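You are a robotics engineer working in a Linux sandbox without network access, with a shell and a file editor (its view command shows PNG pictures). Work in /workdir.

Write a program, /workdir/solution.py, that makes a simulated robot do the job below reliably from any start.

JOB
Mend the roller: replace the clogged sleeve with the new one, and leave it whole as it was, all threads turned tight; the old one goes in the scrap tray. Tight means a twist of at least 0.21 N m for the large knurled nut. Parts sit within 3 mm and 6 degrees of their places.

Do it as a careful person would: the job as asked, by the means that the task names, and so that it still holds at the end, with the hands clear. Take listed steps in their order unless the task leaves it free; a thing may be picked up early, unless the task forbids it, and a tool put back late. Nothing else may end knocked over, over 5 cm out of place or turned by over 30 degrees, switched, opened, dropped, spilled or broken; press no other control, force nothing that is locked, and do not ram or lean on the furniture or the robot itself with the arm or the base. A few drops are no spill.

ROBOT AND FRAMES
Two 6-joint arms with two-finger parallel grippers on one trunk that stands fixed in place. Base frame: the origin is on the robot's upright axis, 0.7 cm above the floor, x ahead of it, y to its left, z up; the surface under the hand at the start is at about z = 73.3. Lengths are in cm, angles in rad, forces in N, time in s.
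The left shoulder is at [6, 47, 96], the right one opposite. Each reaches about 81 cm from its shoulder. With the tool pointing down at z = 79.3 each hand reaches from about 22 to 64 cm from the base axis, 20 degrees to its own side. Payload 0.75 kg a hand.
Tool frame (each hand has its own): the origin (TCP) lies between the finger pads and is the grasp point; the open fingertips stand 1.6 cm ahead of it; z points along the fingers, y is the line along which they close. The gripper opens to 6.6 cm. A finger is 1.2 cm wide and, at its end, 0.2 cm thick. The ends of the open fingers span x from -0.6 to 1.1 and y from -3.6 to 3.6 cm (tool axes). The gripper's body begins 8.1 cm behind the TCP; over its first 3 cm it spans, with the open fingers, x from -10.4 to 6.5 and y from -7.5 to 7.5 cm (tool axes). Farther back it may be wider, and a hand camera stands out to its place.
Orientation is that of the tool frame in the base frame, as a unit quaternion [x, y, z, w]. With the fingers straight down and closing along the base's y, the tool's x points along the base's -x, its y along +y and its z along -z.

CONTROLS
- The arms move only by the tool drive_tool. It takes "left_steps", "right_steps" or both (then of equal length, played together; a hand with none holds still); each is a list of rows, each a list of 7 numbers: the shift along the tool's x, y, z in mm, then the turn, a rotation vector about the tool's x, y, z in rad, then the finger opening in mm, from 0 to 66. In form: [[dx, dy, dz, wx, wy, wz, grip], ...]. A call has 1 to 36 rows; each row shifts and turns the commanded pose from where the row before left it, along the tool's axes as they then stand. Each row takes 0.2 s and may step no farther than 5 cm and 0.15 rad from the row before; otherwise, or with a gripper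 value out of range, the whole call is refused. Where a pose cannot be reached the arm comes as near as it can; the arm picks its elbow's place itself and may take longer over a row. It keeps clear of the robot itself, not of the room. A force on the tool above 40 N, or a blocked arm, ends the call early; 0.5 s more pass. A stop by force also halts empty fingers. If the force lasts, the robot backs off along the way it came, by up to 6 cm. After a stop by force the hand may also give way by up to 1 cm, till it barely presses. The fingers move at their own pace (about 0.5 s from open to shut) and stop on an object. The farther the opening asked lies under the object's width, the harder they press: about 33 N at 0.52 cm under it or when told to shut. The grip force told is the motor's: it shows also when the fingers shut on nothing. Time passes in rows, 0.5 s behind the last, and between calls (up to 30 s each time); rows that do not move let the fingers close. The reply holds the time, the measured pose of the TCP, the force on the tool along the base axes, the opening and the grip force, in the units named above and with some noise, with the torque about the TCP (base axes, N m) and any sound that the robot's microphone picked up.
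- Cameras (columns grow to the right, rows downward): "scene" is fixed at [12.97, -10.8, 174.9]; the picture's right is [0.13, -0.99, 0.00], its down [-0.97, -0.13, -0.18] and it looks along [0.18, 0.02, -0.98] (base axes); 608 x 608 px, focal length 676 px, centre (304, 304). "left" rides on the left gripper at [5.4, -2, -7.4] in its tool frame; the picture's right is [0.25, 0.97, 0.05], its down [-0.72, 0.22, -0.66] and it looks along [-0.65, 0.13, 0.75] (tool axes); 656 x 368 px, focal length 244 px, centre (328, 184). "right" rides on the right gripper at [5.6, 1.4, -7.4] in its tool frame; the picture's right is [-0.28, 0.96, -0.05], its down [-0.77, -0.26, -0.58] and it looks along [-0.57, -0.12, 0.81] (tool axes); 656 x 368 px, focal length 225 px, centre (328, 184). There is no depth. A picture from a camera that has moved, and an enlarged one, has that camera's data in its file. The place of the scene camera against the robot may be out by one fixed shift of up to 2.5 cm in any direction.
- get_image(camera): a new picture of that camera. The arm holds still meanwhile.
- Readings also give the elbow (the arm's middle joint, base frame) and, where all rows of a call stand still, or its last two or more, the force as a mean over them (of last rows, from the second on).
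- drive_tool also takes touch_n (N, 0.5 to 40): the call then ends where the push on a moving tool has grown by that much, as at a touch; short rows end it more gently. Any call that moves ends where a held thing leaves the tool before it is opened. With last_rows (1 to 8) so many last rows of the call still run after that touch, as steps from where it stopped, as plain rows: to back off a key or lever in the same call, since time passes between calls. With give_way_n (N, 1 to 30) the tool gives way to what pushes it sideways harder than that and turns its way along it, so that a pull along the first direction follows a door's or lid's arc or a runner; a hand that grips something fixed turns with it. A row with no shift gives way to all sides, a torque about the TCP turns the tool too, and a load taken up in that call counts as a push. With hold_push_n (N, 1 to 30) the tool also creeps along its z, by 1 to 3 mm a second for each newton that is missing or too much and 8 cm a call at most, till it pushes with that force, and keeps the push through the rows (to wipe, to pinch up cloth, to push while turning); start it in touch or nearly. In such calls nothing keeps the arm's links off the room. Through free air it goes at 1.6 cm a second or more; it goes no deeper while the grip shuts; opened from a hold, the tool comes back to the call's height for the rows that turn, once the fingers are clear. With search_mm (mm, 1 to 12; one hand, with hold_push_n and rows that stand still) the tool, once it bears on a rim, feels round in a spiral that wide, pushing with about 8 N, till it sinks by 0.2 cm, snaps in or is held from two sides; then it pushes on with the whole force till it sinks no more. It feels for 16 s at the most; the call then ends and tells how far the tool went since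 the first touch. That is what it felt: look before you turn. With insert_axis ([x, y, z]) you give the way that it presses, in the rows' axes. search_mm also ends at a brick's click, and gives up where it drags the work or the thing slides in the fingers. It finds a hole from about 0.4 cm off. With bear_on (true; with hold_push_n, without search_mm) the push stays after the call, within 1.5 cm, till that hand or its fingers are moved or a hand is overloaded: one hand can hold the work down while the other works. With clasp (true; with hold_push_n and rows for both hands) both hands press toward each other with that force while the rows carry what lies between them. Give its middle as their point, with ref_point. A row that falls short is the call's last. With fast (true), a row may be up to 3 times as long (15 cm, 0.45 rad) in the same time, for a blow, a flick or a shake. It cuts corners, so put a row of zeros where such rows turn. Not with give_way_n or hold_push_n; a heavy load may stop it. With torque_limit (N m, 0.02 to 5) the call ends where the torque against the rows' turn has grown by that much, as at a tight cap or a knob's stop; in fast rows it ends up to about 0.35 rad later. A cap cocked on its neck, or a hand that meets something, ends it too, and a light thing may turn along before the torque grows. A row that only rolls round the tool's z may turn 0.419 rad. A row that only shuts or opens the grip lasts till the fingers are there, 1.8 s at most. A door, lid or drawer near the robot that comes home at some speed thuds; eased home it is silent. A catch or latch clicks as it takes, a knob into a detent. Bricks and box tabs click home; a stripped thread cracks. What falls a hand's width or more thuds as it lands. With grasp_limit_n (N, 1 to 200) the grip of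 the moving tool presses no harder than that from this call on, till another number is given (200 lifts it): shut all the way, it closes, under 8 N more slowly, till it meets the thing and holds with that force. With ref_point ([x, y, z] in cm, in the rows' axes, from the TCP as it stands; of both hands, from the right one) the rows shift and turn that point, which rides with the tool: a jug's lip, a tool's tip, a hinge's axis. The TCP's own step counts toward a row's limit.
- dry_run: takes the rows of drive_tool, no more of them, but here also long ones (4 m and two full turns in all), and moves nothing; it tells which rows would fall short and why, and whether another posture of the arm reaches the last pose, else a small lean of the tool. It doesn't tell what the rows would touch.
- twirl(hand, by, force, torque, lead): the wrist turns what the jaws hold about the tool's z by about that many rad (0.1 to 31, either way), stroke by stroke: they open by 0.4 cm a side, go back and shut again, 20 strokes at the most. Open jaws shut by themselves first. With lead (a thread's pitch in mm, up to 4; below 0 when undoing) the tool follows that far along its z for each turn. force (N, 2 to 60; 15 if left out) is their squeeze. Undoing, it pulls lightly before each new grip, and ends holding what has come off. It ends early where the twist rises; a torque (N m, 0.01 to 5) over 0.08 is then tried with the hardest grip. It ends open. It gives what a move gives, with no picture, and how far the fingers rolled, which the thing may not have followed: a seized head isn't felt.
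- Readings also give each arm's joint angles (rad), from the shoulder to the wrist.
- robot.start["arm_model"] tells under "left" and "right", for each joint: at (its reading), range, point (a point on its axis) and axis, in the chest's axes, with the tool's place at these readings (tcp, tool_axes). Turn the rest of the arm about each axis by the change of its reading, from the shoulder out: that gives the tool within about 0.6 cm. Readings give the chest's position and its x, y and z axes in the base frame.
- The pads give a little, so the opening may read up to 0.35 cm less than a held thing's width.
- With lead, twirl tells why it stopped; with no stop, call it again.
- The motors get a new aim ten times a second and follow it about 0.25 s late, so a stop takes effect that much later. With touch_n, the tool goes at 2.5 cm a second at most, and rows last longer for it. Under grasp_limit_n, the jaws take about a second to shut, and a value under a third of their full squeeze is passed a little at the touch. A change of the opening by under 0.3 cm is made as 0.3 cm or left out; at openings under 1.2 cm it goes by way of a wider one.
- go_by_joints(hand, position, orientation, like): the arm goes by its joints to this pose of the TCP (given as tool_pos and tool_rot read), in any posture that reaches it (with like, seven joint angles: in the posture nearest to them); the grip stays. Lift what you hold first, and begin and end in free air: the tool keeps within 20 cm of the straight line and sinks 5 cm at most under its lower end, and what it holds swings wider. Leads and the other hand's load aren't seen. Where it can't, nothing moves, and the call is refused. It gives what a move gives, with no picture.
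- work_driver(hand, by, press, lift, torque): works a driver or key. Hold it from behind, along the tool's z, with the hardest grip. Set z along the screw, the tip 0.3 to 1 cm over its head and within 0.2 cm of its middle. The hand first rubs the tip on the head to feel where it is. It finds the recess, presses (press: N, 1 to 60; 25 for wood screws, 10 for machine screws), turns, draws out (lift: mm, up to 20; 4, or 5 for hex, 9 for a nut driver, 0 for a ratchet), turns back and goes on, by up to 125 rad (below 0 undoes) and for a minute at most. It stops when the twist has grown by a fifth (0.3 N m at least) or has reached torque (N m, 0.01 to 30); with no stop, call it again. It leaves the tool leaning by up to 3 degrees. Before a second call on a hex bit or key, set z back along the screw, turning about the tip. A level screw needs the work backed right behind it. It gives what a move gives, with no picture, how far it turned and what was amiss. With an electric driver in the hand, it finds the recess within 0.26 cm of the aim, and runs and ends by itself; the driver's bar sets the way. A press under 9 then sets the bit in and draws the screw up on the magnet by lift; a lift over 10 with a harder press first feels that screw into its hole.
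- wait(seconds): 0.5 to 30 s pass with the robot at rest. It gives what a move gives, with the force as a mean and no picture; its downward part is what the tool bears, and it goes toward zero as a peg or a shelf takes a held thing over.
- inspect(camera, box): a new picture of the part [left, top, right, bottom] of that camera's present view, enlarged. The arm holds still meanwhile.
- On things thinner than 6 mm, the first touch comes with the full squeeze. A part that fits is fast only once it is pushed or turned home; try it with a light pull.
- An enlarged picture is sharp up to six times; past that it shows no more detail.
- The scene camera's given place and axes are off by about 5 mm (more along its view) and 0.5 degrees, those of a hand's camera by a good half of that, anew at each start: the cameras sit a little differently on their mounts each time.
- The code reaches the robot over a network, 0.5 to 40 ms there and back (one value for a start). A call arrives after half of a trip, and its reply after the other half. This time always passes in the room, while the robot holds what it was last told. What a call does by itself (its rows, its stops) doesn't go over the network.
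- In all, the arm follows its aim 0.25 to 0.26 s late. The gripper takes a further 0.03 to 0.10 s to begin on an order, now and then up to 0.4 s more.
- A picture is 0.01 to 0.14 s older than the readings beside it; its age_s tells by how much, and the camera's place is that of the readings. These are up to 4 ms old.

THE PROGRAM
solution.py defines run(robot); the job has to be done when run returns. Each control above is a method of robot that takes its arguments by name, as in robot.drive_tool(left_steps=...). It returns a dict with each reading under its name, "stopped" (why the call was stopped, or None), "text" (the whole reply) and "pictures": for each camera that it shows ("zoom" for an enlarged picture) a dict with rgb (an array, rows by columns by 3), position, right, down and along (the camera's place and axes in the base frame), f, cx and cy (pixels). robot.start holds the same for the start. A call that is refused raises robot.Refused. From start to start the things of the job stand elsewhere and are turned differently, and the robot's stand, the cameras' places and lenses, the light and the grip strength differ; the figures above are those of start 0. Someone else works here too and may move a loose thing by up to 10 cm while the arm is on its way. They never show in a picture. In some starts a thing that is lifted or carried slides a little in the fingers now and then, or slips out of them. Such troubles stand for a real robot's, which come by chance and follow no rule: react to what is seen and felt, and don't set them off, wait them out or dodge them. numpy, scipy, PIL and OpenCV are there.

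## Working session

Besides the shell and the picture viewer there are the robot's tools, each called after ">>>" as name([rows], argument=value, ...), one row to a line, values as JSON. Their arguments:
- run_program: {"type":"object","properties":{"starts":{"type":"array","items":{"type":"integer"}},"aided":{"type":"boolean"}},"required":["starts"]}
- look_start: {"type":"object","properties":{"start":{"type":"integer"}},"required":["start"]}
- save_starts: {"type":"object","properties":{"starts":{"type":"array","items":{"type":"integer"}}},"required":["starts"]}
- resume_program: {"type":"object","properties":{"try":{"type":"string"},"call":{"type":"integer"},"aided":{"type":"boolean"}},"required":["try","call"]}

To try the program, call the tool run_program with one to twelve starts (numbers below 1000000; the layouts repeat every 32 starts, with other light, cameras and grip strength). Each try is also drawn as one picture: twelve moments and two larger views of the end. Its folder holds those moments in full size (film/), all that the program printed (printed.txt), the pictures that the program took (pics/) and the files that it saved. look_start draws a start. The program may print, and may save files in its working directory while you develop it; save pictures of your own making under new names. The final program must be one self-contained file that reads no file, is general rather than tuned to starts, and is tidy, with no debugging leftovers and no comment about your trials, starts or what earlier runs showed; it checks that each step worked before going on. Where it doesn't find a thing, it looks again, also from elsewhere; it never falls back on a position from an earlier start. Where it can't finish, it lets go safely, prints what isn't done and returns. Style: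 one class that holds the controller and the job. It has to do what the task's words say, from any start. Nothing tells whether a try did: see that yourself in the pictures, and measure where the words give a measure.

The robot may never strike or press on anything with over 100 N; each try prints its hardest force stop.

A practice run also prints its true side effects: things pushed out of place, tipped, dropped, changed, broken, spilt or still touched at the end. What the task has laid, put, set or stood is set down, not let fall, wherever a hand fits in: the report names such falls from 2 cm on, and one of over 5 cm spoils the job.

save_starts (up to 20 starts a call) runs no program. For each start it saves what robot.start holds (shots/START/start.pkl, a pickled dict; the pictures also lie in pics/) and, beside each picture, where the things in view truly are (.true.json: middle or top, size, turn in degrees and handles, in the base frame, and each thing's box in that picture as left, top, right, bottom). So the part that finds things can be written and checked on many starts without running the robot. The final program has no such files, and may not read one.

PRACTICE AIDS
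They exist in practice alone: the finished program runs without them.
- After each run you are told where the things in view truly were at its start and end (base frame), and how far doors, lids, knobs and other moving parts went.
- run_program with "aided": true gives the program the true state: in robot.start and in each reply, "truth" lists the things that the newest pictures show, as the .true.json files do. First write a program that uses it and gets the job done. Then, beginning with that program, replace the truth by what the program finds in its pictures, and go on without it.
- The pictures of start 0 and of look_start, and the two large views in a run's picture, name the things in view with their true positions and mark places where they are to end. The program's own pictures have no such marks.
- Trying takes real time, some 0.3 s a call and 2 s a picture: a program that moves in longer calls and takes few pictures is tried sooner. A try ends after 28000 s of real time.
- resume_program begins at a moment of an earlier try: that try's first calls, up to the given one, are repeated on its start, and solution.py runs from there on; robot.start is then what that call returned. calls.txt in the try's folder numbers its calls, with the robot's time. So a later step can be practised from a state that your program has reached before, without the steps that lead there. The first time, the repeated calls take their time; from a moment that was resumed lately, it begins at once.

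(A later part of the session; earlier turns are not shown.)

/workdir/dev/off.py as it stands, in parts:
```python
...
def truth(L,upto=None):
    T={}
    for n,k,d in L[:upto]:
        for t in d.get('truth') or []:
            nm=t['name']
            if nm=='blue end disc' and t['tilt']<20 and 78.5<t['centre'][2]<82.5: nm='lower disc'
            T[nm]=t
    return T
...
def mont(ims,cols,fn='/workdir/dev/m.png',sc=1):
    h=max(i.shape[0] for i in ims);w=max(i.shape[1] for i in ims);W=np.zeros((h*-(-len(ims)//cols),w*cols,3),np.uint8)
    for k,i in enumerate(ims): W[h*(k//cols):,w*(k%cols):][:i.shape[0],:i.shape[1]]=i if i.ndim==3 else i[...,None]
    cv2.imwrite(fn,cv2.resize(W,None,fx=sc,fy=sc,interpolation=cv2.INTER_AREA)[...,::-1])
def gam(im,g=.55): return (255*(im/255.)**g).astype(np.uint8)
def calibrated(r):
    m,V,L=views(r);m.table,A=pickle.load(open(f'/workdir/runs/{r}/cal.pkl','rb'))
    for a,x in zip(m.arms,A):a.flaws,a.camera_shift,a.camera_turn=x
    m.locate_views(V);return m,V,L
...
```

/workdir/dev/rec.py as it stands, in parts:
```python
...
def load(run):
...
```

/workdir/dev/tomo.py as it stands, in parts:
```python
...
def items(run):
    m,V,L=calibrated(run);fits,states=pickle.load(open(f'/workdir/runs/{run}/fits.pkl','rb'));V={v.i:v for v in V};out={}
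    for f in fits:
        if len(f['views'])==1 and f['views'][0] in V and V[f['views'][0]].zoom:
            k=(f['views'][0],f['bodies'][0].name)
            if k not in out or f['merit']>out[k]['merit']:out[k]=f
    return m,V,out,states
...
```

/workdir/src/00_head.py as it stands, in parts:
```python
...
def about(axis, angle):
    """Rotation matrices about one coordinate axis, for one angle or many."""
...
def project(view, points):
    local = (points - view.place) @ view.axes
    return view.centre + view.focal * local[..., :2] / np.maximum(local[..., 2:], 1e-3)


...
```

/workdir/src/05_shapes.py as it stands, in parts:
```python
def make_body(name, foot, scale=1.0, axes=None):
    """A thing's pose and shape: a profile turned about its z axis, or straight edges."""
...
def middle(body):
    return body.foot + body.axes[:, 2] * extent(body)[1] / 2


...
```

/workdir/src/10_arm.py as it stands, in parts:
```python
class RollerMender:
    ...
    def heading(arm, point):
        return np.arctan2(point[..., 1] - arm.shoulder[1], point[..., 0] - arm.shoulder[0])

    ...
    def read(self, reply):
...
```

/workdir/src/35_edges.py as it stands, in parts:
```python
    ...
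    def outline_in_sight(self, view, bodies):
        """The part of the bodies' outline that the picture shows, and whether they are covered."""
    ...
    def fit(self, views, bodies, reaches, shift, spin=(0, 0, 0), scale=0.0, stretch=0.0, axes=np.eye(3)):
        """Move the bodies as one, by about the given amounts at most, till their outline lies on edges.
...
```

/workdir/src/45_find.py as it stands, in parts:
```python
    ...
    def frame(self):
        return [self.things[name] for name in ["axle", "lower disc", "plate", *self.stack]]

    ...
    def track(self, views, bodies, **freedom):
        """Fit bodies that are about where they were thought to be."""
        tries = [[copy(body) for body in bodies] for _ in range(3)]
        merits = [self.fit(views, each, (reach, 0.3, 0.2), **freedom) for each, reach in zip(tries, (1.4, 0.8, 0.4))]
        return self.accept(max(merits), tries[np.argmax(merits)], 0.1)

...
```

```bash
cd /workdir; cat > dev/why.sh <<'E'
# usage: why.sh run n starts...
r=$1;n=$2;shift;shift
for s in $@; do echo "== $s $(tail -1 runs/${r}_start$s/out.txt)"; grep -m1 -B$n RAISED runs/${r}_start$s/out.txt | cut -c1-170; done
E
sh dev/why.sh 026 9 1 2 3 6 8 9 11
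```

```text
== 1 real 1057 s cpu 54
  accept 0.47 (bush) 0.10 =True #622+0 d[ 0.1  0.4 -0.1] s1.006
 check_hold left =view #620+2 d[ 0. -0. -0.] tilt[0.1 0.  0.1]
 accept 0.25 (axle lower disc plate) 0.10 =True #622+0 d[-0.4  0.2  0.4] s1.006
 settle left [47.01  6.48 96.92] 0.06 = #622+1 e[-0.1 -0.2  0.1] F[ 0. -1.  5.] w2.05
 press left [47.01  6.48 91.39] 7.50 =0.58 #623+24 e[-1.1  0.3  5.8] F[-4.  2.  6.] w2.05
 accept 0.21 (axle lower disc plate) 0.10 =True #653+0 d[ 0.4 -0.3 -0.2] s1.006
>put_on nut #653 t751.9
 choose_grip nut (([35.53 -6.43 74.2 ] 4.00) ([46.87  6.65 91.16] 4.52)) =(left ([0.73 0.   2.18])) #653+0 
 accept 0.03 (nut) 0.10 =False #659+0 d[-1.   5.1  5.1] s1.006
put_on RAISED the nut is not where it was
== 2 real 1211 s cpu 51
 settle right [ 40.67   1.57 105.33] 0.30 = #611+1 e[-0.1 -0.9 -1.8] F[15. 19.  7.] w5.03
  accept 0.39 (new sleeve) 0.10 =True #614+0 d[-0.4  0.   0.3] s0.992
 check_hold right =view #612+2 d[-0.1  0.1 -0.2] tilt[ 0.  -0.  -0.1]
 accept 0.27 (axle lower disc plate) 0.10 =True #614+0 d[-0.2 -0.  -0. ] s0.992
 settle right [ 40.8    1.82 104.61] 0.06 = #614+6 e[-0.3  0.2 -1.9] F[10. 14.  5.] w5.03
 press right [40.8   1.82 88.24] 7.50 =0.55 #620+65 e[-1.1  1.8  5.5] F[-1.  1. 10.] w5.03
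 accept 0.24 (axle lower disc plate) 0.10 =True #691+0 d[0.  5.8 0. ] s0.992
>put_on disc #691 t837.5
 choose_grip disc (([23.79 22.66 74.66] 4.00) ([40.54  1.84 88.37] 7.85)) =(right ([1.7  0.   2.41])) #691+0 
put_on RAISED it found no way there; nothing moved
== 3 real 882 s cpu 47
 settle left [ 36.24 -15.16  85.5 ] 0.20 = #431+1 e[ 1.2  0.9 -2.4] F[ 2. -5.  4.] w5.45
 press left [ 36.24 -15.16  82.8 ] 7.50 =0.99 #432+8 e[-0.6 -1.   9.9] F[  7. -16.  10.] w5.45
>put_on new sleeve #443 t573.6
 choose_grip new sleeve (([49.29 -3.89 75.45] 4.00) ([40.78  3.31 80.23] 17.43)) =(left ([5.93 0.   5.93])) #443+0 
 accept 0.10 (new sleeve) 0.10 =True #449+0 d[-11.7  -9.8   4.9] s1.047
 settle left [48.54 -1.66 87.36] 0.15 = #449+1 e[-0.9 -0.4 -1.1] F[-15.  13.   2.] w6.55
 accept 0.18 (new sleeve) 0.10 =True #452+0 d[ -4.4 -13.8  -5.3] s1.047
 settle left [47.7  -6.13 84.4 ] = #452+4 e[-0.3  0.1  1.5] F[ 0. -0.  1.] w6.55
 press left [47.7  -6.13 83.8 ] 5 =-0.02 #456+1 e[-0.1  1.4 -0.2] F[-2.  1.  4.] w6.55
 shut_fingers RAISED the fingers missed the new sleeve
== 6 real 840 s cpu 44
 settle left [47.46 21.25 78.05] 0.20 = #323+1 e[ 1.1 -1.4  0.5] F[ 2. -3.  4.] w1.97
 press left [47.46 21.25 75.35] 7.50 =1.06 #324+8 e[ 0.1 -0.1 10.6] F[ 2. -0. 16.] w1.97
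>take_off disc #335 t483.2
 choose_grip disc (([36.    3.79 88.46] 8.18)) =(left ([0.45 0.   3.02])) #335+0 
 accept 0.27 (axle lower disc plate) 0.10 =True #341+0 d[-0.3 -0.2 -0.6] s1.042
 settle left [35.98  4.21 93.31] 0.15 = #341+1 e[ 0.9 -1.1 -0.9] F[-2.  3.  0.] w6.60
 accept 0.30 (axle lower disc plate) 0.10 =True #344+0 d[-0.   0.   0.7] s1.042
 settle left [35.98  4.22 92.09] = #344+1 e[ 0.7 -0.4  0.1] F[  8. -13.   0.] w6.19
 press left [35.98  4.22 91.49] 5 =-0.27 #345+3 e[-1.1  0.6 -2.7] F[-5.  5.  1.] w6.19
 shut_fingers RAISED the fingers missed the disc
== 8 real 877 s cpu 48
  accept 0.35 (old sleeve) 0.10 =True #423+0 d[ 0.4 -0.4  0.9] s1.035
 check_hold left =view #421+2 d[-0.9 -0.1 -0.7] tilt[ 0.1 -0.3 -0.1]
  accept 0.35 (old sleeve) 0.10 =True #429+0 d[0.4 0.3 0. ] s1.035
 check_hold left =view #427+2 d[ 0.1 -0.1  0. ] tilt[ 0.1  0.1 -0.1]
 settle left [ 30.02 -15.07  85.08] 0.20 = #429+1 e[-0.5 -0.2 -2.7] F[-0. -0.  3.] w5.34
 press left [ 30.02 -15.07  82.38] 7.50 =1.19 #430+8 e[ 0.1 -0.9 11.9] F[-1.  3. 12.] w5.34
>put_on new sleeve #441 t551.6
 choose_grip new sleeve (([ 43.54 -23.52  75.4 ] 4.00) ([37.34  1.3  80.03] 17.25)) =(left ([1.2  0.   8.12])) #441+0 
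 accept 0.30 (new sleeve) 0.10 =True #447+0 d[ 0.9 -1.4 -4.9] s1.035
 settle RAISED the left hand is held up
== 9 real 1010 s cpu 50
  accept 0.30 (new sleeve) 0.10 =True #447+0 d[ 0.  -0.3 -0. ] s0.969
 check_hold right =view #445+2 d[-0.   0.1  0.1] tilt[-0.  -0.1 -0. ]
 accept 0.10 (axle lower disc plate) 0.10 =True #447+0 d[-0.6 -0.3  0.5] s0.969
 settle right [ 40.24  -9.18 102.91] 0.06 = #447+7 e[ 0.8 -0.6 -0.6] F[2. 2. 1.] w4.90
 press right [40.24 -9.18 86.88] 7.50 =0.49 #454+68 e[0.6 0.7 4.9] F[-3. -3. 11.] w4.90
 accept 0.23 (axle lower disc plate) 0.10 =True #528+0 d[ 0.2  1.4 -0.4] s0.969
>put_on disc #528 t644.3
 choose_grip disc (([ 39.34 -27.73  74.9 ] 4.00) ([40.17 -9.2  88.08] 7.69)) =(right ([0.45 0.   2.9 ])) #528+0 
 accept 0.02 (disc) 0.10 =False #534+0 d[5.6 4.5 4.7] s0.969
put_on RAISED the disc is not where it was
== 11 real 1299 s cpu 54
  accept 0.45 (disc) 0.10 =True #836+0 d[-0.2 -0.1  0.1] s1.070
 check_hold right =view #834+2 d[-0. -0.  0.] tilt[-0.  -0.  -0.2]
 accept 0.29 (axle lower disc plate) 0.10 =True #836+0 d[-0.1 -0.   0.2] s1.070
 settle right [35.74  1.19 99.65] 0.06 = #836+6 e[ 0.4  0.7 -0.6] F[-2. -3.  0.] w4.36
 press right [35.74  1.19 91.48] 7.50 =0.68 #842+26 e[ 0.5 -1.1  6.8] F[-5. -9.  9.] w4.36
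 accept 0.31 (axle lower disc plate) 0.10 =True #874+0 d[ 0.5  1.  -3.1] s1.070
>put_on bush #874 t956.2
 choose_grip bush (([25.62 19.14 74.56] 4.00) ([36.03  1.4  91.16] 6.01)) =(right ([0.93 0.   1.67])) #874+0 
 accept 0.48 (bush) 0.10 =True #880+0 d[-1.7  0.6 -3.1] s1.070
 settle RAISED the right hand is held up
```

```bash
cd /workdir && cat > dev/nut.py <<'E'
import sys,re
for s in sys.argv[2:]:
    t=open(f'runs/{sys.argv[1]}_start{s}/out.txt').read();t=t[t.find('>screw_on'):];print('==',s)
    o=''
    for l in t.split('\n'):
        l=l.strip()
        if l.startswith('accept'):o+='\nd'+re.search(r'd(\[.*\])',l)[1].replace('  ',' ')
        elif l.startswith('roll') and (' 0.08 ' in l or ' 0.10 ' in l):o+=' %d'%round(100*float(re.search(r'T(\S+)',l)[1]))
        elif l.startswith('roll') and ' 5.20 ' in l:o+=' R'+(re.search(r'row (\d+)',l)[1] if 'stopped' in l else '')+l[l.rfind(' T'):]
        elif l.startswith('shut'):o+=' ['+l[l.rfind(' w')+1:]+']'
        elif l.startswith('>put_on') or 'RAISED' in l:o+=' '+l;break
    print(o[:1500])
E
python dev/nut.py 026 0 4 5 7 10
```

```text
== 0

d[ 0.1 -0.3 -0.4]
d[-0.2 0.1 1.6] [w2.84 10N] R T-0.14 w2.84
d[ 0.1 0.1 -1.3] [w2.84 10N] R T-0.14 w2.77
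d[-0.3 -0.5 -1. ] [w2.77 10N] R T-0.14 w2.77
d[-0.2 0.4 -1. ] [w2.81 10N] R T-0.10 w2.77
d[ 0. -0.2 -1. ] [w2.77 10N] R T-0.12 w2.77
d[-0.3 -0.1 -1.2] [w2.81 10N] R T-0.12 w2.77
d[ 0. -0.2 -0.8] [w2.81 10N] R T-0.09 w2.77
d[ 0.1 -0.2 -1. ] [w2.81 10N] R T-0.19 w2.81
d[-0.3 -0.2 -1. ] [w2.63 10N] R13 T0.14 w2.59 -12 -10 -12 -13
d[-0.3 -0.3 0.1] [w2.77 33N] -31 -32 -42 -48 -55 -63 -67 -61 -58 -36 -44 -59 -62 -64 -28 -36 -33 -53 -32 -10 -16 -55 -77 -1 2 -12 -11 -13 -14 -13 -14 -15 -11 -10 -15 -11 -15 -13 -12 -10 -12 -15 -15 -14 -14
d[0. 0. 0.] screw_on RAISED the nut is not where it was
== 4

d[0.6 0.8 0.7]
d[-2.3 -0.2 0.9] [w2.84 10N] R T-0.15 w2.84
d[ 0.3 0.1 -0.5] [w2.84 10N] R T-0.12 w2.84
d[ 0.3 0. -1. ] [w2.88 10N] R T-0.17 w2.84
d[ 0.3 0.2 -1. ] [w2.80 10N] R T-0.14 w2.80
d[-0.  0.2 -1. ] [w2.76 10N] R T-0.15 w2.80
d[-0.3 -0.1 -1. ] [w2.80 10N] R T-0.14 w2.80
d[ 0.3 0.2 -0.9] [w2.80 10N] R T-0.12 w2.80
d[-0.1 -0. -1.4] [w2.80 10N] R T-0.15 w2.80
d[ 0.5 0. -0.5] [w2.84 10N] R36 T0.13 w0.00 -13 -12 -8 -15
d[ 4.1 -6.8 -1.2] [w2.72 33N] -40 -48 -57 -63 -62 -55 -37 -44 -54 -16 -41 -21 -46 -44 -52 -13 -12 -28 -65 -16 5 -12 -15 -18 -16 -15 -18 -20 -16 -14 -17 -14 -20 -17 -19 -17 -17 -13 -15 -13 -14 -12 -17 -12 -15
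d[-0.9 -6.  3.6] screw_on RAISED the nut is not where it was
== 5

d[ 0.4 -0.2 0.9]
d[-0.3 -0.4 0.3] [w3.02 9N] R T-0.13 w2.95
d[ 0.2 -0.4 -1.1] [w2.95 9N] R T-0.14 w2.95
d[-0.1 -0.2 -0.9] [w2.95 10N] R T-0.15 w2.95
d[ 0.1 0. -1. ] [w2.99 10N] R T-0.17 w2.99
d[ 0.1 0.2 -1.3] [w2.99 10N] R T-0.17 w2.99
d[-0.1 -0.2 -1.1] [w3.02 10N] R T-0.12 w3.02
d[-0.2 0.4 -1.3] [w3.02 9N] R T-0.12 w3.02
d[ 0. -0.2 -0.7] [w3.02 10N] R T-0.13 w3.02
d[-0.1 0.2 -1.2] [w3.02 9N] R T-0.15 w3.02
d[ 0. -0.3 -1. ] [w2.99 9N] R15 T0.05 w0.00 -11 -10 -17 -8
d[ 0.6 -0.1 -0.3] [w2.95 32N] -23 -41 -44 -52 -62 -68 -67 -57 -39 -49 -57 -47 -21 -31 -27 -49 -4 -19 -25 -5 -5 -13 -8 -8 -11 -11 -13 -8 -12 -10 -9 -9 -7 -16 -12 -9 -8 -17 -9 -10 -10 -13 -11 -9 -11
d[ -3.1 -11.6 -2.1] screw_on RAISED the nut is not where it was
== 7

d[ 0.3 0.1 -0.1]
d[0.5 1.3 0.4] [w2.88 10N] R T-0.18 w2.88
d[ 0.4 -0.1 -1.2] [w2.88 10N] R T-0.18 w2.88
d[ 0.4 0.4 -0.9] [w2.88 10N] R T-0.13 w2.88
d[-0. -0. -0.8] [w2.88 10N] R T-0.16 w2.88
d[-0.1 0. -1.1] [w2.88 9N] R T-0.19 w2.88
d[-0.4 -0. -1.2] [w2.88 10N] R T-0.16 w2.88
d[ 0.2 0.1 -1.2] [w2.88 10N] R T-0.17 w2.88
d[-0.2 -0. -0.9] [w2.88 10N] R15 T0.17 w0.06 -9 -11 -14 -12
d[-10.6 -6.7 -3.6] twist_home RAISED the nut is not where it was
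== 10

d[ 0.7 -0.7 -0.2]
d[-1.3 0.1 0.5] [w3.07 10N] R T-0.18 w3.07
d[ 0. -0.3 -1.1] [w3.10 10N] R T-0.20 w3.07
d[ 0.  0. -1.2] [w3.10 10N] R T-0.15 w3.07
d[-0.4 0.4 -0.8] [w3.14 10N] R T-0.15 w3.07
d[-0.4 0.4 -1.4] [w3.10 10N] R T-0.16 w3.10
d[ 0. -0.3 -0.8] [w3.14 10N] R T-0.16 w3.14
d[-0.2 -0. -1.4] [w3.14 9N] R27 T0.24 w3.07 -14 -11 -13 -11
d[-0.3 0.9 -1. ] [w3.10 33N] -41 -53 -40 -37 -36 -56 -59 -64 -60 -25 -42 -55 -68 -38 -22 -33 -38 -57 -14 -17 -21 12 -1 -13 -14 -10 -13 -11 -11 -11 -8 -14 -9 -14 -12 -13 -11 -13 -13 -10 -8 -13 -9 -11 -14
d[-2.2 -8.6 3.1] [shut_fingers RAISED the fingers missed the nut] screw_on RAISED the fingers missed the nut
```

```bash
cd /workdir && cat > dev/puts.py <<'E'
import sys,re,glob
for d in sorted(glob.glob(f'runs/{sys.argv[1]}_start*'),key=lambda d:int(d.split('start')[1])):
    t=open(d+'/out.txt').read();o=d.split('start')[1]+' s'+re.findall(r' s(\d\.\d+)',t)[-1]+' un%d'%len(re.findall(r'roll \w+ -5.20 = .*w[23]\.',t[:t.find('>take_off bush')]))
    for seg in re.split(r'\n *>put_on ',t)[1:]:
        seg=re.split(r'\n>',seg)[0];o+=' | '+seg.split(' #')[0][:4]
        for m in re.finditer(r'settle (\w)\w+ \[(.*?)\] 0.06 .*\n(?: *!.*\n)*((?: *press .*\] (?:7.50|32|15) .*\n(?: *!.*\n)*)+)',seg+'\n'):
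            o+=' '+m[1]+'/'.join('%.1f(%s)'%(float(a)-.5,b) for a,b in re.findall(r'=(\S+) #\d+\+(\d+)',m[3]) if float(a)>.15 or 'cap' in seg[:4])
    print(o)
E
python dev/puts.py 026; grep -A60 ">put_on disc" runs/026_start11/out.txt | grep -v "accept 0... (disc" | sed -n 11,42p | cut -c1-110; for s in 0 1 2 3 4 5 6 7 8 9 10 11; do grep -A11 "^=== *$s " dev/summ.txt | grep -m1 "paint roller" | sed 's/.*\] \[\(.*\)\] -.*/\1/' | awk -v s=$s '{printf "%s:%.3f ", s,$3/20.5}'; done
```

```text
0 s0.981 un6 | new  r0.1(55) | disc r0.3(34) | bush r0.2(20) | nut r0.8(13)
1 s1.006 un5 | new  l0.0(68) | disc l2.9(22)/0.2(11) | bush l0.1(24) | nut
2 s0.992 un9 | new  r1.7(28)/1.7(7) r1.2(32)/1.2(7) r0.1(65) | disc
3 s1.047 un8 | new 
4 s0.999 un8 | new  r0.1(60) | disc r0.1(21) | bush r0.5(19)/-0.1(9) | nut r0.8(11)
5 s1.031 un9 | new  l0.0(70) | disc l6.9(7) l1.7(23)/0.0(11) | bush l0.6(22)/0.5(7) l4.6(7) l4.5(7) l-0.0(27) | nut l0.9(13)
6 s1.042 un8
7 s1.004 un7 | new  r1.3(62)/1.2(7) r1.2(28)/1.2(7) r1.2(59)/1.2(7) r0.1(50) | disc r6.7(6) r6.7(5) r6.7(7) r6.7(8) r-0.0(23) | bush r4.6(6) r4.7(5) r4.7(5) r4.7(7) r0.7(17)/0.1(9) | nut r0.7(14)
8 s1.035 un6 | new 
9 s0.969 un7 | new  r-0.0(68) | disc
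10 s1.073 un7 | new  r-0.1(65) | disc l0.2(22) | bush l0.7(21)/0.7(7) l0.7(17)/0.0(9) | nut l0.8(20)
11 s1.070 un6 | new  r1.5(55)/1.5(7) r1.5(74)/1.5(7) r0.2(61) | disc r0.5(23)/0.5(7) r7.0(10) r7.0(6) r7.0(8) r0.2(26) | bush
 accept 0.27 (axle lower disc plate) 0.10 =True #735+0 d[-1.4 -2.   0.5] s1.070
 settle right [35.93  1.21 99.35] 0.06 = #735+4 e[ 0.1 -0.7  0.6] F[2. 2. 1.] w4.36
 press right [35.93  1.21 91.19] 7.50 =0.96 #739+23 e[ 0.  -0.4  9.6] F[ 5.  7. 15.] w4.36
 press right [35.93  1.21 91.19] 15 =0.96 #762+7 e[ 0.1 -0.3  9.6] F[ 1.  0. 18.] w4.36
 press right [ 35.93   1.21 100.05] 15 =-0.17 #769+8 e[ 0.1 -0.   1.7] F[-11. -18.  -5.] w4.36
 settle right [ 35.93   1.21 100.05] 0.30 = #777+2 e[-0.4  0.1 -0.8] F[ -9. -15.  -6.] w4.36
 check_hold right =view #779+2 d[1.  0.  1.7] tilt[-0.1  2.7 -0.1]
 accept 0.27 (axle lower disc plate) 0.10 =True #781+0 d[0.5 0.4 0.5] s1.070
 settle right [36.09  1.19 99.58] 0.06 = #781+6 e[-0.9 -0.3 -1. ] F[-1. -1. -4.] w4.36
 press right [36.09  1.19 91.41] 7.50 =7.51 #787+10 e[ 0.6  0.8 75.1] F[ 8. 13. 11.] w4.36
 press right [ 36.09   1.19 100.28] 15 =-0.17 #797+4 e[-0.4  0.3  1.7] F[ -9. -12.  -6.] w4.36
 settle right [ 35.94   1.19 100.28] 0.30 = #801+1 e[-1.5  0.2 -1.5] F[ -9. -12.  -4.] w4.36
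 check_hold right =view #802+2 d[ 0. -0.  0.] tilt[-0.1  0.  -0.1]
 accept 0.27 (axle lower disc plate) 0.10 =True #804+0 d[-0.1 -0.3  0.3] s1.070
 settle right [36.01  1.29 99.61] 0.06 = #804+5 e[ 0.1 -0.4  0.9] F[-10. -14.  -6.] w4.36
 press right [36.01  1.29 91.44] 7.50 =7.48 #809+6 e[ 0.7  0.4 74.8] F[-0. -1. 10.] w4.36
 press right [ 36.01   1.29 100.31] 15 =-0.17 #815+3 e[-0.2  0.2  1.7] F[-7. -9. -7.] w4.36
 settle right [ 35.93   1.16 100.31] 0.30 = #818+1 e[1.  0.9 1.3] F[12. 18.  4.] w4.36
 check_hold right =view #819+2 d[-0.1 -0.1  0.1] tilt[-0.1 -0.1 -0.2]
 accept 0.28 (axle lower disc plate) 0.10 =True #821+0 d[-0.2  0.3  0.1] s1.070
 settle right [35.82  1.32 99.63] 0.06 = #821+2 e[ 0.4 -0.6  0. ] F[-10. -17.  -6.] w4.36
 press right [35.82  1.32 91.46] 7.50 =7.47 #823+8 e[ 0.6  0.2 74.7] F[-5. -8.  7.] w4.36
 press right [ 35.82   1.32 100.33] 15 =-0.53 #831+2 e[0.7 0.4 5.3] F[-2. -4. -6.] w4.36
 settle right [ 35.89   1.19 100.33] 0.30 = #833+1 e[1.8 0.3 4. ] F[12. 18.  4.] w4.36
 check_hold right =view #834+2 d[-0. -0.  0.] tilt[-0.  -0.  -0.2]
 accept 0.29 (axle lower disc plate) 0.10 =True #836+0 d[-0.1 -0.   0.2] s1.070
 settle right [35.74  1.19 99.65] 0.06 = #836+6 e[ 0.4  0.7 -0.6] F[-2. -3.  0.] w4.36
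 press right [35.74  1.19 91.48] 7.50 =0.68 #842+26 e[ 0.5 -1.1  6.8] F[-5. -9.  9.] w4.36
 accept 0.31 (axle lower disc plate) 0.10 =True #874+0 d[ 0.5  1.  -3.1] s1.070
>put_on bush #874 t956.2
 choose_grip bush (([25.62 19.14 74.56] 4.00) ([36.03  1.4  91.16] 6.01)) =(right ([0.93 0.   1.67])) #874+0 
 accept 0.48 (bush) 0.10 =True #880+0 d[-1.7  0.6 -3.1] s1.070
0:0.966 1:0.985 2:0.980 3:1.029 4:0.971 5:1.024 6:1.020 7:1.000 8:1.010 9:0.956 10:1.068 11:1.049 
```

```bash
cd /workdir && cat > dev/sc.py <<'E'
exec(open('/workdir/dev/off.py').read())
import re
np.set_printoptions(precision=1,suppress=True,linewidth=200)
for s in range(12):
    run=f'{sys.argv[1]}_start{s}';L=pickle.load(open(f'runs/{run}/log.pkl','rb'));T=truth(L,70);t=open(f'runs/{run}/out.txt').read()
    fr=T['paint roller frame'];bz=fr['centre'][2]-fr['size'][2]/2
    S=re.findall(r' s(\d\.\d+)',t)
    touch=[float(x)-1.5 for x in re.findall(r'0.20 = .*\n(?: *!.*\n)* press .* 7.50 =(\S+)',t)]
    fits,st=pickle.load(open(f'runs/{run}/fits.pkl','rb'));k=sorted(st);b=st[k[-1]]['board']
    ax=[st[i]['things'] for i in k if 'cap' in st[i]['things']]
    print(s,'true %.3f %.3f %.3f %.2f'%(fr['size'][2]/20.5,fr['size'][0]/23.5,(T['black tip cap']['centre'][2]-bz)/20.55,T['new sleeve']['size'][2]/10),'survey',S[0],'close',S[-1],'board err %.2f'%(b-bz),'cap err',10*(middle(ax[0]['cap'])-T['black tip cap']['centre']),10*(middle(ax[5]['cap'])-T['black tip cap']['centre']),'touch',np.array(touch)*10)
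E
python dev/sc.py 026
```

```text
0 true 0.966 0.966 0.968 0.97 survey 0.955 close 0.981 board err 0.18 cap err [ 8.2 -3.9 -0.9] [ 9.  -4.3 -1.5] touch [ 6.2 -1.4 -1.8 -1.   0.7]
1 true 0.985 0.987 0.988 0.99 survey 0.981 close 1.006 board err -0.11 cap err [ 1.6 -2.1 -2.6] [ 1.3 -0.8 -3.5] touch [-3.4 -4.7 -2.9 -3.1  1.5]
2 true 0.980 0.983 0.981 0.98 survey 0.966 close 0.992 board err 0.21 cap err [ 3.3  2.4 -0.8] [ 2.5  2.5 -2.3] touch [-5.  -6.6 -5.1 -5.2  1.5]
3 true 1.029 1.030 1.029 1.03 survey 1.018 close 1.047 board err 0.29 cap err [ 0.5 -4.2  0.7] [ 0.9 -5.3 -1. ] touch [-4.8 -3.6 -4.7 -5.7 -5.1]
4 true 0.971 0.970 0.971 0.97 survey 0.963 close 0.999 board err 0.02 cap err [-0.9  1.6 -1.3] [-2.6  0.8 -5.5] touch [-2.6 -4.1 -3.8 -3.1 -0.1]
5 true 1.024 1.021 1.022 1.02 survey 1.010 close 1.031 board err 0.18 cap err [ 0.9 -1.9 -0.6] [ 0.4 -1.9 -1.5] touch [-4.8 -4.3 -3.6 -4.   0.3]
6 true 1.020 1.017 1.019 1.02 survey 1.018 close 1.042 board err -0.06 cap err [-4.7  0.2 -1. ] [-4.5  0.7 -2.9] touch [-3.  -2.9 -4.4]
7 true 1.000 1.000 1.000 1.00 survey 0.985 close 1.004 board err 0.09 cap err [-2.1  6.9 -2.2] [-2.5  5.  -3.1] touch [-5.4 -5.8 -5.9 -5.7 -1.5]
8 true 1.010 1.009 1.005 1.01 survey 1.010 close 1.035 board err -0.15 cap err [ 1.1  0.6 -0.4] [ 1.2  1.4 -3.6] touch [-2.3 -2.8 -2.7 -3.2 -3.1]
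9 true 0.956 0.957 0.954 0.96 survey 0.950 close 0.969 board err 0.01 cap err [-3.9 -0.5 -0.6] [-5.1  0.5 -2. ] touch [-3.8 -3.8 -4.3 -3.4 -0.4]
10 true 1.068 1.068 1.068 1.07 survey 1.056 close 1.073 board err -0.05 cap err [ 3.1 -1.7 -3. ] [ 2.9 -1.2 -3.7] touch [-3.4 -3.9 -2.6 -2.9  2.3]
11 true 1.049 1.051 1.049 1.05 survey 1.039 close 1.070 board err 0.19 cap err [ 3.4  4.2 -0.1] [ 3.9  4.5 -1. ] touch [-2.5 -2.8 -2.9 -2.2  0.3]
```

```bash
cd /workdir && cat > dev/ev.py <<'E'
exec(open('/workdir/dev/tomo.py').read().split("if __name__")[0])
np.set_printoptions(precision=1,suppress=True,linewidth=200,sign=' ')
TN={'cap':'black tip cap','nut':'large knurled nut','bush':'steel bush','disc':'blue end disc','new sleeve':'new sleeve','old sleeve':'clogged sleeve'}
def tscale(L):
    T=truth(L,70);fr=T['paint roller frame'];bz=fr['centre'][2]-fr['size'][2]/2
    return (fr['size'][2]/20.5+fr['size'][0]/23.5+(T['black tip cap']['centre'][2]-bz)/20.55)/3
def rescale(b,s,eye):
    c=make_body(b.name,eye+(b.foot-eye)*s/b.size[2],s,b.axes);return c
E
cat > dev/e1.py <<'E'
exec(open('/workdir/dev/ev.py').read())
for s in map(int,sys.argv[1:]):
    run=f'026_start{s}';m,V,L=calibrated(run);fits,S=pickle.load(open(f'runs/{run}/fits.pkl','rb'));V={v.i:v for v in V};ts=tscale(L)
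    f=[f for f in fits if len(f['views'])==3][-1];A=[];b=[];zs=[]
    for i in f['views']:
        v=V[i];B=[rescale(x,ts,v.place) for x in f['bodies']];m.things={x.name:x for x in B}
        m.fit([v],B,(.3,.2,.15),shift=.3);A.append(np.c_[np.eye(3),v.tool[1][:,:2]]);b.append(m.things['nut'].foot)
    x,res=np.linalg.lstsq(np.vstack(A),np.concatenate(b),rcond=None)[:2]
    print(s,v.arm.name,'cam err mm',(x[3:]*10).round(2).tolist(),'res %.2f'%(10*np.sqrt(res[0]/4)),'camshift',v.arm.camera_shift*10,'turn',v.arm.camera_turn*1000,'capz err %.1f'%(10*(middle(m.things['cap'])[2]-truth(L,70)['black tip cap']['centre'][2])))
E
export OMP_NUM_THREADS=1 OPENBLAS_NUM_THREADS=1; python dev/e1.py 0 1 2 3 4 5 > /tmp/a & python dev/e1.py 6 7 8 9 10 11 >/tmp/b; wait; cat /tmp/a /tmp/b
```

```text
0 right cam err mm [0.81, -0.13] res 0.30 camshift [ 0.1 -2.4  1.7] turn [ 3.4 -3.4 -0.3] capz err 0.5
1 left cam err mm [1.32, 0.4] res 0.14 camshift [ 2.   0.8  3.1] turn [-1.7  0.1  0.5] capz err -1.5
2 left cam err mm [0.65, 0.06] res 0.52 camshift [-0.2  1.2  1.3] turn [ 1.1  3.4 -0.1] capz err -1.1
3 left cam err mm [1.01, 0.18] res 0.37 camshift [ 0.9 -3.1 -1. ] turn [-2.  -3.3  0.7] capz err 1.2
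4 right cam err mm [0.98, -0.49] res 0.38 camshift [-1.9  0.4  6.5] turn [-6.9  1.6  0.3] capz err -1.6
5 left cam err mm [0.47, -0.07] res 0.09 camshift [ 3.7 -2.  -1.4] turn [-3.9  6.  -0.2] capz err -0.7
6 left cam err mm [1.09, -0.08] res 0.22 camshift [ 0.6 -1.4  2.9] turn [ 5.9  1.2 -0.9] capz err -0.3
7 right cam err mm [0.86, -0.21] res 1.13 camshift [ 1.8  2.3 -1.8] turn [-2.3 -1.7  0.2] capz err -3.1
8 left cam err mm [1.56, 0.18] res 0.13 camshift [ 0.6 -0.5  1.2] turn [ 3.3 -1.6  1.4] capz err -0.4
9 right cam err mm [1.11, -0.27] res 0.23 camshift [ 1.3  3.9  4.2] turn [-6.2 -0.5 -0.3] capz err 0.0
10 left cam err mm [0.66, 0.19] res 0.52 camshift [-1.4 -0.2  0.2] turn [-3.4 -2.9  1.2] capz err -2.7
11 left cam err mm [1.11, 0.14] res 0.12 camshift [ 1.3 -2.9  2. ] turn [ 0.7  2.   0.2] capz err 1.4
```

```bash
cd /workdir && cat > dev/e2.py <<'E'
exec(open('/workdir/dev/ev.py').read())
for s in map(int,sys.argv[2:]):
    run=f'{sys.argv[1]}_start{s}';m,V,F,S=items(run);L=pickle.load(open(f'runs/{run}/log.pkl','rb'));ts=tscale(L);seen={}
    for (i,n),f in F.items():
        ld=S[i]['load']
        if n!='axle' or not ld:continue
        seen[ld]=seen.get(ld,0)+1
        if seen[ld]>1:continue
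        v=V[i];T=truth(L,i+1);g=F[(i,ld)];st=S[i]['stack']
        ref=T[TN[st[-1]]] if st else T.get('lower disc')
        if ref is None:continue
        tr=np.array(T[TN[ld]]['centre'])-ref['centre'];R=about(2,m.heading(v.arm,v.place))
        def err(part,B):
            top=[b for b in B if b.name==(st[-1] if st else 'lower disc')][0]
            return 10*(middle(part)-middle(top)-tr)@R
        o=err(g['bodies'][0],f['bodies'])
        m.things={n:rescale(b,ts,v.place) for n,b in f['things'].items()};m.stack=st;part=m.things[ld]
        m.track([v],[part],shift=(0.3, 0.02, 0.3), spin=(0, 0.05, 0), axes=v.tool[1])
        m.track([v],m.frame(),shift=.4);a=err(part,m.frame())
        m.fit([v],[part],(.2,.15),shift=.2,spin=(.03,.05,0),axes=v.tool[1]);b=err(part,m.frame())
        print(s,i,v.arm.name[0],ld[:4],'run',o,'free',a,'6dof',b,'tilt true',T[TN[ld]]['tilt'],'est',np.degrees(g['bodies'][0].axes[:,2]@R)[:2],np.degrees(part.axes[:,2]@R)[:2])
E
export OMP_NUM_THREADS=1 OPENBLAS_NUM_THREADS=1; python dev/e2.py 026 0 1 2 4 5 > /tmp/a & python dev/e2.py 026 7 9 10 11 >/tmp/b; wait; cat /tmp/a /tmp/b | sort -k4,4 -s
```

```text
0 607 r bush run [ 0.4 -0.2  1.7] free [ 0.5 -0.3  0.9] 6dof [ 0.5 -0.3  0.8] tilt true 0 est [-0.4  0.2] [-0.2  0.5]
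1 621 l bush run [-0.  -0.3  1.5] free [ 1.5  0.  -2. ] 6dof [ 1.5  0.  -2.1] tilt true 1 est [ 0. -0.] [-0.1 -0.1]
4 618 r bush run [ 1.3  0.5 -0.2] free [ 1.5  0.5 -2.9] 6dof [ 1.6  0.5 -3.1] tilt true 1 est [ 0.1 -0.1] [-0.1 -0.4]
5 672 l bush run [-0.2 -0.2  0.3] free [-0.1 -0.3 -0.5] 6dof [-0.  -0.4 -0.6] tilt true 0 est [ 0.1  0. ] [ 0.3  0.6]
7 895 r bush run [-1.4 -0.8  1.7] free [-5.6  0.4  7.8] 6dof [-5.6  0.4  7.8] tilt true 0 est [ 0.1 -0. ] [-0.  -0.2]
10 638 l bush run [ 0.8  0.7  0.3] free [ 0.8  0.8 -0.2] 6dof [ 0.8  0.8 -0.2] tilt true 1 est [-0.1 -0. ] [-0.2  0.5]
0 536 r disc run [-0.3 -1.1  2.2] free [-0.3 -1.   1.3] 6dof [-0.3 -1.   1.3] tilt true 179 est [ 0.3 -0.1] [ 0.3  0.2]
1 552 l disc run [-0.5  0.6  2.7] free [-0.4  0.6  0.3] 6dof [-0.1  0.8 -0. ] tilt true 180 est [ 0.3  0.2] [-0.1 -0.1]
4 562 r disc run [-0.2  0.   2.9] free [-0.4 -0.1  1.4] 6dof [-0.4 -0.1  1.4] tilt true 180 est [-0.  -0.1] [-0.2 -0.3]
5 586 l disc run [ 0.1  0.4  1.4] free [-0.   0.4  1.1] 6dof [-0.   0.4  1.1] tilt true 180 est [ 0.2  0. ] [ 0.3 -0. ]
7 772 r disc run [ 0.  -0.4  0.6] free [-0.5 -0.3  1.2] 6dof [-0.5 -0.2  1.1] tilt true 180 est [-0.3 -0.1] [-0.6 -0.5]
10 579 l disc run [ 0.4  0.7  0.7] free [ 0.1  0.7  0.4] 6dof [ 0.1  0.8  0.4] tilt true 179 est [ 0.9  0.1] [ 1.  -0.7]
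11 734 r disc run [-0.4  0.9  1. ] free [-0.1  0.8 -2.1] 6dof [-0.2  0.8 -2. ] tilt true 180 est [ 1. -0.] [ 1.1  0. ]
0 444 r new  run [ 0.5 -0.3  1.9] free [-0.2 -0.3  0.6] 6dof [-0.1 -0.3  0.6] tilt true 1 est [ 0.5 -0.1] [ 0.6  0.4]
1 447 l new  run [-0.7 -0.3  2.7] free [-1.8 -0.3 -2.1] 6dof [-1.9  0.2 -2. ] tilt true 1 est [ 0.1 -0.1] [ 0.1  0.7]
2 506 r new  run [ 4.4  4.7  1.2] free [ 2.1  3.8  2. ] 6dof [ 2.1  3.7  2. ] tilt true 1 est [ 0.5 -0.1] [ 0.5 -0.3]
4 468 r new  run [ 0.9 -0.3  2.6] free [ 1.  -0.3 -3.6] 6dof [ 0.6 -0.3 -3.5] tilt true 1 est [ 0.6 -0.2] [ 0.5 -0.7]
5 479 l new  run [ 0.4 -0.1  1.7] free [ 0.4 -0.1 -0. ] 6dof [ 0.4 -0.  -0. ] tilt true 0 est [ 0. -0.] [ 0.   0.1]
7 460 r new  run [-0.8  4.3  1. ] free [-1.6  4.2  1.1] 6dof [-1.6  4.3  1.1] tilt true 1 est [ 0.1 -0.1] [-0.3  0.2]
9 446 r new  run [-0.6  0.5  3.2] free [-2.9  1.2  9.3] 6dof [-3.   1.1  9.3] tilt true 1 est [ 0. -0.] [ 0.  -0.6]
10 469 r new  run [-1.3 -0.6  1.4] free [-1.3 -0.6  0.2] 6dof [-1.2 -0.6  0.3] tilt true 1 est [ 0.9  0.3] [ 1.4 -0.4]
11 462 r new  run [-0.1  0.4  4.6] free [-0.   0.4  0.3] 6dof [ 0.6  0.2  0.4] tilt true 3 est [ 0.5 -0.4] [ 0.7 -0.9]
0 664 r nut run [-0.2  0.4  1.5] free [-0.1  0.4  0.7] 6dof [-0.2  0.5  0.6] tilt true 1 est [ 0.2  0.1] [-0.1 -0.4]
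4 690 r nut run [ 0.1 -0.6  0.2] free [ 0.4 -0.7 -2.2] 6dof [ 0.3 -0.7 -2.2] tilt true 0 est [ 0.2 -0. ] [ 0.3 -0.1]
5 808 l nut run [ 0.7  1.1  0.4] free [ 1.   0.9 -2.3] 6dof [ 1.1  0.9 -2.4] tilt true 1 est [ 0.5  0.1] [ 0.8 -0.2]
7 1027 r nut run [-0.1 -0.5 -0. ] free [ 0.  -0.5 -0.5] 6dof [ 0.2 -0.5 -0.7] tilt true 1 est [ 0.4  0.1] [ 0.  -0.3]
10 743 l nut run [ 0.6 -0.1  1.3] free [ 0.6 -0.   1.1] 6dof [ 0.7  0.   0.9] tilt true 1 est [ 0.1  0. ] [-0.  -0.7]
```

```bash
cd /workdir && for s in 7 5; do awk '/>put_on new/,/>put_on nut/' runs/026_start$s/out.txt | grep -E ">put_on|accept.*axle| 0.06 =|7.50 =" | sed 's/(axle lower disc plate) 0.10 =True//; s/ s1\.0..//; s/ w.*//; s/  */ /g; s/right //;s/left //' | cut -c1-90; done
```

```text
>put_on new sleeve #431 t553.0
 accept 0.20 #461+0 d[ 3.2 -4. -0. ]
 settle [ 42.02 -1.81 103.07] 0.06 = #461+2 e[-0.5 -0.5 -0. ] F[ 2. 3. -2.]
 press [42.02 -1.81 86.51] 7.50 =1.78 #463+62 e[ 0.7 1.1 17.8] F[-2. -2. 15.]
 accept 0.20 #548+0 d[-0. -0.1 -0. ]
 settle [ 42.35 -1.8 103.06] 0.06 = #548+4 e[0.6 0.4 0.6] F[13. 15. 3.]
 press [42.35 -1.8 86.5 ] 7.50 =1.75 #552+28 e[ 0.6 0.4 17.5] F[ 1. -1. 13.]
 accept 0.20 #604+0 d[-0.4 0.1 -0. ]
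 settle [ 42.17 -1.53 103.05] 0.06 = #604+4 e[-0.4 -0.6 -0. ] F[-11. -14. -6.]
 press [42.17 -1.53 86.49] 7.50 =1.71 #608+59 e[ 0.5 1.1 17.1] F[ 1. 1. 11.]
 accept 0.22 #688+0 d[-0.1 -0.3 -0. ]
 settle [ 41.86 -1.59 103.05] 0.06 = #688+3 e[ 0.1 -0.2 1. ] F[-5. -6. -5.]
 press [41.86 -1.59 86.49] 7.50 =0.55 #691+50 e[-0.4 1.1 5.5] F[-4. -5. 10.]
 accept 0.27 #747+0 d[-2. 5. -0.]
>put_on disc #747 t845.8
 accept 0.17 #773+0 d[-0.2 -0.2 0.3]
 settle [41.78 -1.37 98. ] 0.06 = #773+4 e[-0.1 -0.5 1.1] F[-4. -6. -5.]
 press [41.78 -1.37 90.27] 7.50 =7.22 #777+6 e[ 1. 0.1 72.2] F[ -8. -10. 7.]
 accept 0.17 #788+0 d[0.1 0. 0.2]
 settle [41.93 -1.37 98.02] 0.06 = #788+1 e[-0. 0.1 -0.9] F[-3. -4. 1.]
 press [41.93 -1.37 90.3 ] 7.50 =7.17 #789+5 e[-1.9 -1.4 71.7] F[1. 1. 1.]
 accept 0.17 #800+0 d[ 0. -0.2 0.3]
 settle [41.86 -1.26 98.05] 0.06 = #800+4 e[-0.2 -0.8 0.3] F[-12. -16. -6.]
 press [41.86 -1.26 90.32] 7.50 =7.16 #804+7 e[-0. 1.4 71.6] F[-7. -8. 8.]
 accept 0.17 #817+0 d[-0.2 -0.2 0.1]
 settle [41.7 -1.27 98.05] 0.06 = #817+4 e[ 0.8 0.1 -0.2] F[12. 15. 3.]
 press [41.7 -1.27 90.33] 7.50 =7.18 #821+8 e[ 0.1 -0.3 71.8] F[-9. -9. 6.]
 accept 0.18 #837+0 d[-0.2 -0.3 0.2]
 settle [41.6 -1.43 98.07] 0.06 = #837+2 e[ 0.4 -0.3 -0.7] F[-5. -5. -6.]
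 press [41.6 -1.43 90.35] 7.50 =0.48 #839+23 e[0.7 0.3 4.8] F[ 7. 8. 15.]
 accept 0.22 #868+0 d[ 0.5 0.2 -2.1]
>put_on bush #868 t953.3
 accept 0.18 #896+0 d[0.4 0.5 0.2]
 settle [41.75 -1.5 96.75] 0.06 = #896+5 e[-0.3 -0.4 -0.9] F[-12. -15. -6.]
 press [41.75 -1.5 91.23] 7.50 =5.11 #901+6 e[ 0.2 0.1 51.1] F[4. 3. 8.]
 accept 0.14 #912+0 d[-0.4 -0.2 -0.2]
 settle [41.81 -1.57 96.73] 0.06 = #912+5 e[-0.6 0. 1.4] F[12. 18. 2.]
 press [41.81 -1.57 91.21] 7.50 =5.15 #917+5 e[ 0.6 0.1 51.5] F[-3. -1. 14.]
 accept 0.17 #928+0 d[ 0.1 0.1 -0.1]
 settle [41.74 -1.43 96.71] 0.06 = #928+5 e[-0. -0.4 0.8] F[5. 7. 1.]
 press [41.74 -1.43 91.19] 7.50 =5.18 #933+5 e[ 0.3 0.3 51.8] F[ 2. 4. 13.]
 accept 0.16 #944+0 d[0.1 0. 0.3]
 settle [41.6 -1.44 96.73] 0.06 = #944+5 e[0.8 0.2 1. ] F[1. 0. 4.]
 press [41.6 -1.44 91.21] 7.50 =5.15 #949+7 e[ 0.5 0.2 51.5] F[-6. -5. 8.]
 accept 0.17 #962+0 d[-0.3 0.1 0. ]
 settle [41.48 -1.57 96.75] 0.06 = #962+7 e[ 0.3 0.3 -1.4] F[11. 13. -1.]
 press [41.48 -1.57 91.23] 7.50 =1.21 #969+17 e[ 0.1 -0.4 12.1] F[ 6. 6. 16.]
 accept 0.18 #1001+0 d[ 0.1 -0.2 -0.3]
>put_on nut #1001 t1073.5
>put_on new sleeve #447 t615.8
 accept 0.00 (axle lower disc plate) 0.10 =False #480+0 d[0. 0. 0.]
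 settle [ 39.84 12.54 104.41] 0.06 = #480+2 e[ 0.4 -0.3 0.8] F[1. 0. 4.]
 press [39.84 12.54 87.43] 7.50 =0.51 #482+70 e[ 0.5 -0.6 5.1] F[-0. 0. 9.]
 accept 0.31 #558+0 d[ 1. -1.9 0.1]
>put_on disc #558 t721.5
 accept 0.13 #587+0 d[-0.9 0.7 -0.8]
 settle [40.17 12.22 98.95] 0.06 = #587+6 e[0.5 0.2 0.6] F[ 4. -4. -4.]
 press [40.17 12.22 91.04] 7.50 =7.41 #593+7 e[ 0.4 -0.9 74.1] F[-4. 4. 10.]
 accept 0.12 #605+0 d[ 0.1 0. -0.2]
 settle [40.32 12.22 98.93] 0.06 = #605+2 e[0.2 0.5 0.4] F[-4. 6. -0.]
 press [40.32 12.22 91.02] 7.50 =2.20 #607+23 e[-0.1 0.8 22. ] F[-3. 3. 15.]
 accept 0.21 #647+0 d[0. 1.3 1. ]
>put_on bush #647 t806.8
 accept 0.25 #673+0 d[ 1. -0. -0.1]
 settle [39.86 12.28 97.76] 0.06 = #673+3 e[ 0.4 0.5 -0.9] F[ 0. -2. -2.]
 press [39.86 12.28 92.12] 7.50 =1.12 #676+22 e[ 0.5 -0.3 11.2] F[-4. 4. 13.]
 accept 0.25 #715+0 d[-0.2 -0.2 -0. ]
 settle [39.99 12.3 97.71] 0.06 = #715+6 e[-0.4 0. -0.5] F[-7. 6. -2.]
 press [39.99 12.3 92.08] 7.50 =5.09 #721+7 e[ 0.7 -0. 50.9] F[ 2. -2. 14.]
 accept 0.26 #735+0 d[-0.1 0.3 0.1]
 settle [39.89 12.47 97.74] 0.06 = #735+1 e[0.1 0.1 0.9] F[ 0. -2. 3.]
 press [39.89 12.47 92.1 ] 7.50 =5.05 #736+7 e[ 1.2 0.4 50.5] F[-4. 5. 12.]
 accept 0.25 #748+0 d[ 0. -0.2 -0. ]
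 settle [39.75 12.44 97.74] 0.06 = #748+1 e[ 0.3 0.2 -0.1] F[ 7. -5. 2.]
 press [39.75 12.44 92.1 ] 7.50 =0.45 #749+27 e[ 0.6 -0.9 4.5] F[ 2. -3. 14.]
 accept 0.25 #782+0 d[ 0.1 -0.5 -0.9]
>put_on nut #782 t933.9
```

```bash
cd /workdir && export OMP_NUM_THREADS=1 OPENBLAS_NUM_THREADS=1; python - <<'E'
exec(open('/workdir/dev/ov.py').read().split("if __name")[0])
exec(open('/workdir/dev/tomo.py').read().split("if __name")[0])
def full(run,ids):
    m,V,F,S=items(run);ims=[]
    for i in ids:
        i=max(k for k,n in F if k<=i);v=V[i];im=gam(v.rgb,.6).copy()
        for (k,n),f in F.items():
            if k==i:
                m.things=f['things']
                for x,y in project(v,m.outline_in_sight(v,f['bodies'])[0]):cv2.circle(im,(int(round(x)),int(round(y))),1,(0,255,0),-1)
        ims.append(im)
    return ims
ims=full('026_start7',[460,772,895])+full('026_start2',[506]);print(ims[0].shape)
mont(ims,2,sc=640/ims[0].shape[1])
E
```

```text
(368, 656, 3)
```

View /workdir/dev/m.png

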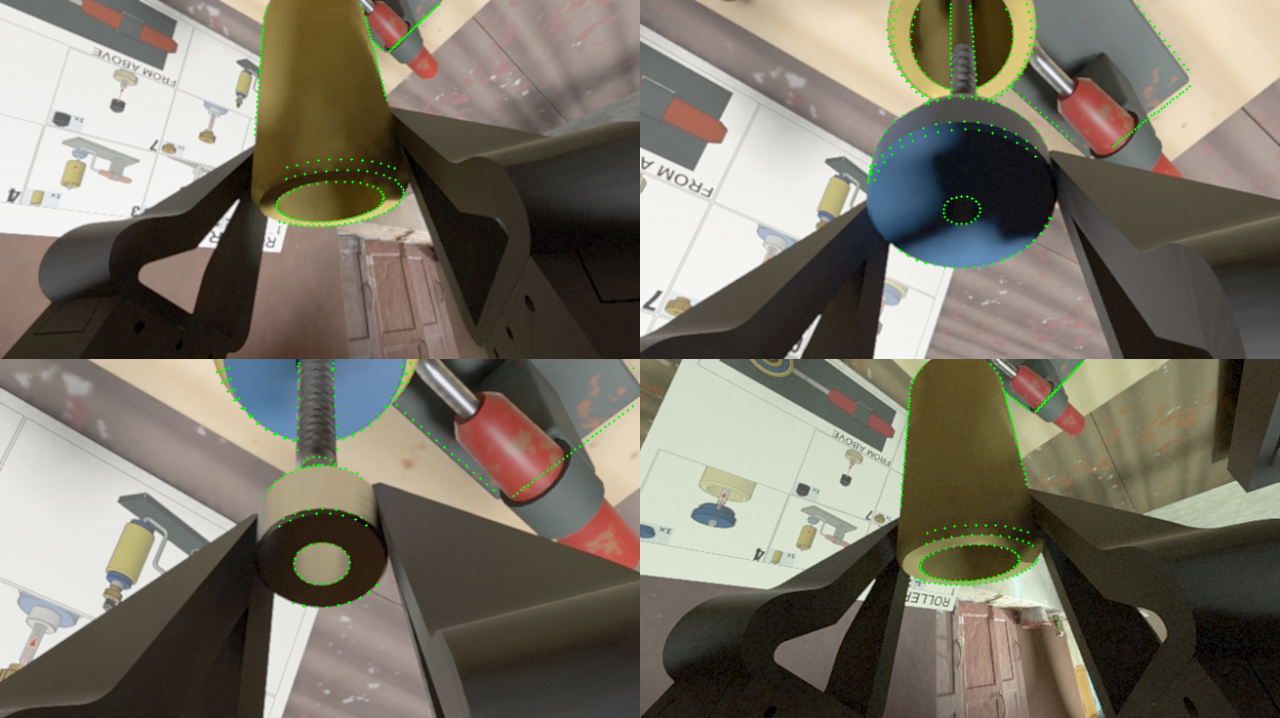

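```bash
cd /workdir && cat > dev/troubles.py <<'E'
import sys,re,glob,pickle,numpy as np
for d in sorted(glob.glob(f'runs/{sys.argv[1]}_start*'),key=lambda d:int(d.split('start')[1])):
    t=open(d+'/out.txt').read();s=d.split('start')[1];first=True;job=''
    for l in t.split('\n'):
        if l.strip().startswith('>'):first=True;job=l.strip().split(' #')[0]
        m=re.search(r'check_hold.*#(\d+).* d\[(.*?)\] tilt\[(.*?)\]',l)
        if m:
            dd,tt=np.array(m[2].split(),float),np.array(m[3].split(),float)
            if np.abs(dd).max()>(4 if first else 1.5) or abs(tt).max()>(5 if first else 3):print(s,job,'first' if first else '',m[1],dd,tt)
            first=False
        if ' ! ' in l and not re.search('heard: (pop|snap)$|torque grew',l):print(s,job,l.strip()[:130])
    L=pickle.load(open(d+'/log.pkl','rb'));last={}
    for i,(n,k,r) in enumerate(L):
        for x in r.get('truth') or []:
            nm=x['name'];c=np.array(x['centre'])
            if nm=='blue end disc' and x['tilt']<20:continue
            if nm in last and abs(c[2]-last[nm][1][2])<.2 and np.linalg.norm(c-last[nm][1])>1 and c[2]<82:print(s,'moved',nm,last[nm][0],i,last[nm][1],c)
            last[nm]=(i,c)
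E
python dev/troubles.py 026 | awk '{k=$1 $2 $3 $7 $8; if(c[k]++<2)print}' | head -50
```

```text
0 >take_off disc  346 [1.1 0.1 5.1] [-0.   4.4 -0.1]
0 >twist_home right ! 846 1057.4 stopped in row 1 (right hand): the held thing left the tool; the commanded pose is now the measured oneTraceback (most recent call last):
  File "/workdir/dev/troubles.py", line 15, in <module>
    nm=x['name'];c=np.array(x['centre'])
                            ~^^^^^^^^^^
KeyError: 'centre'
```

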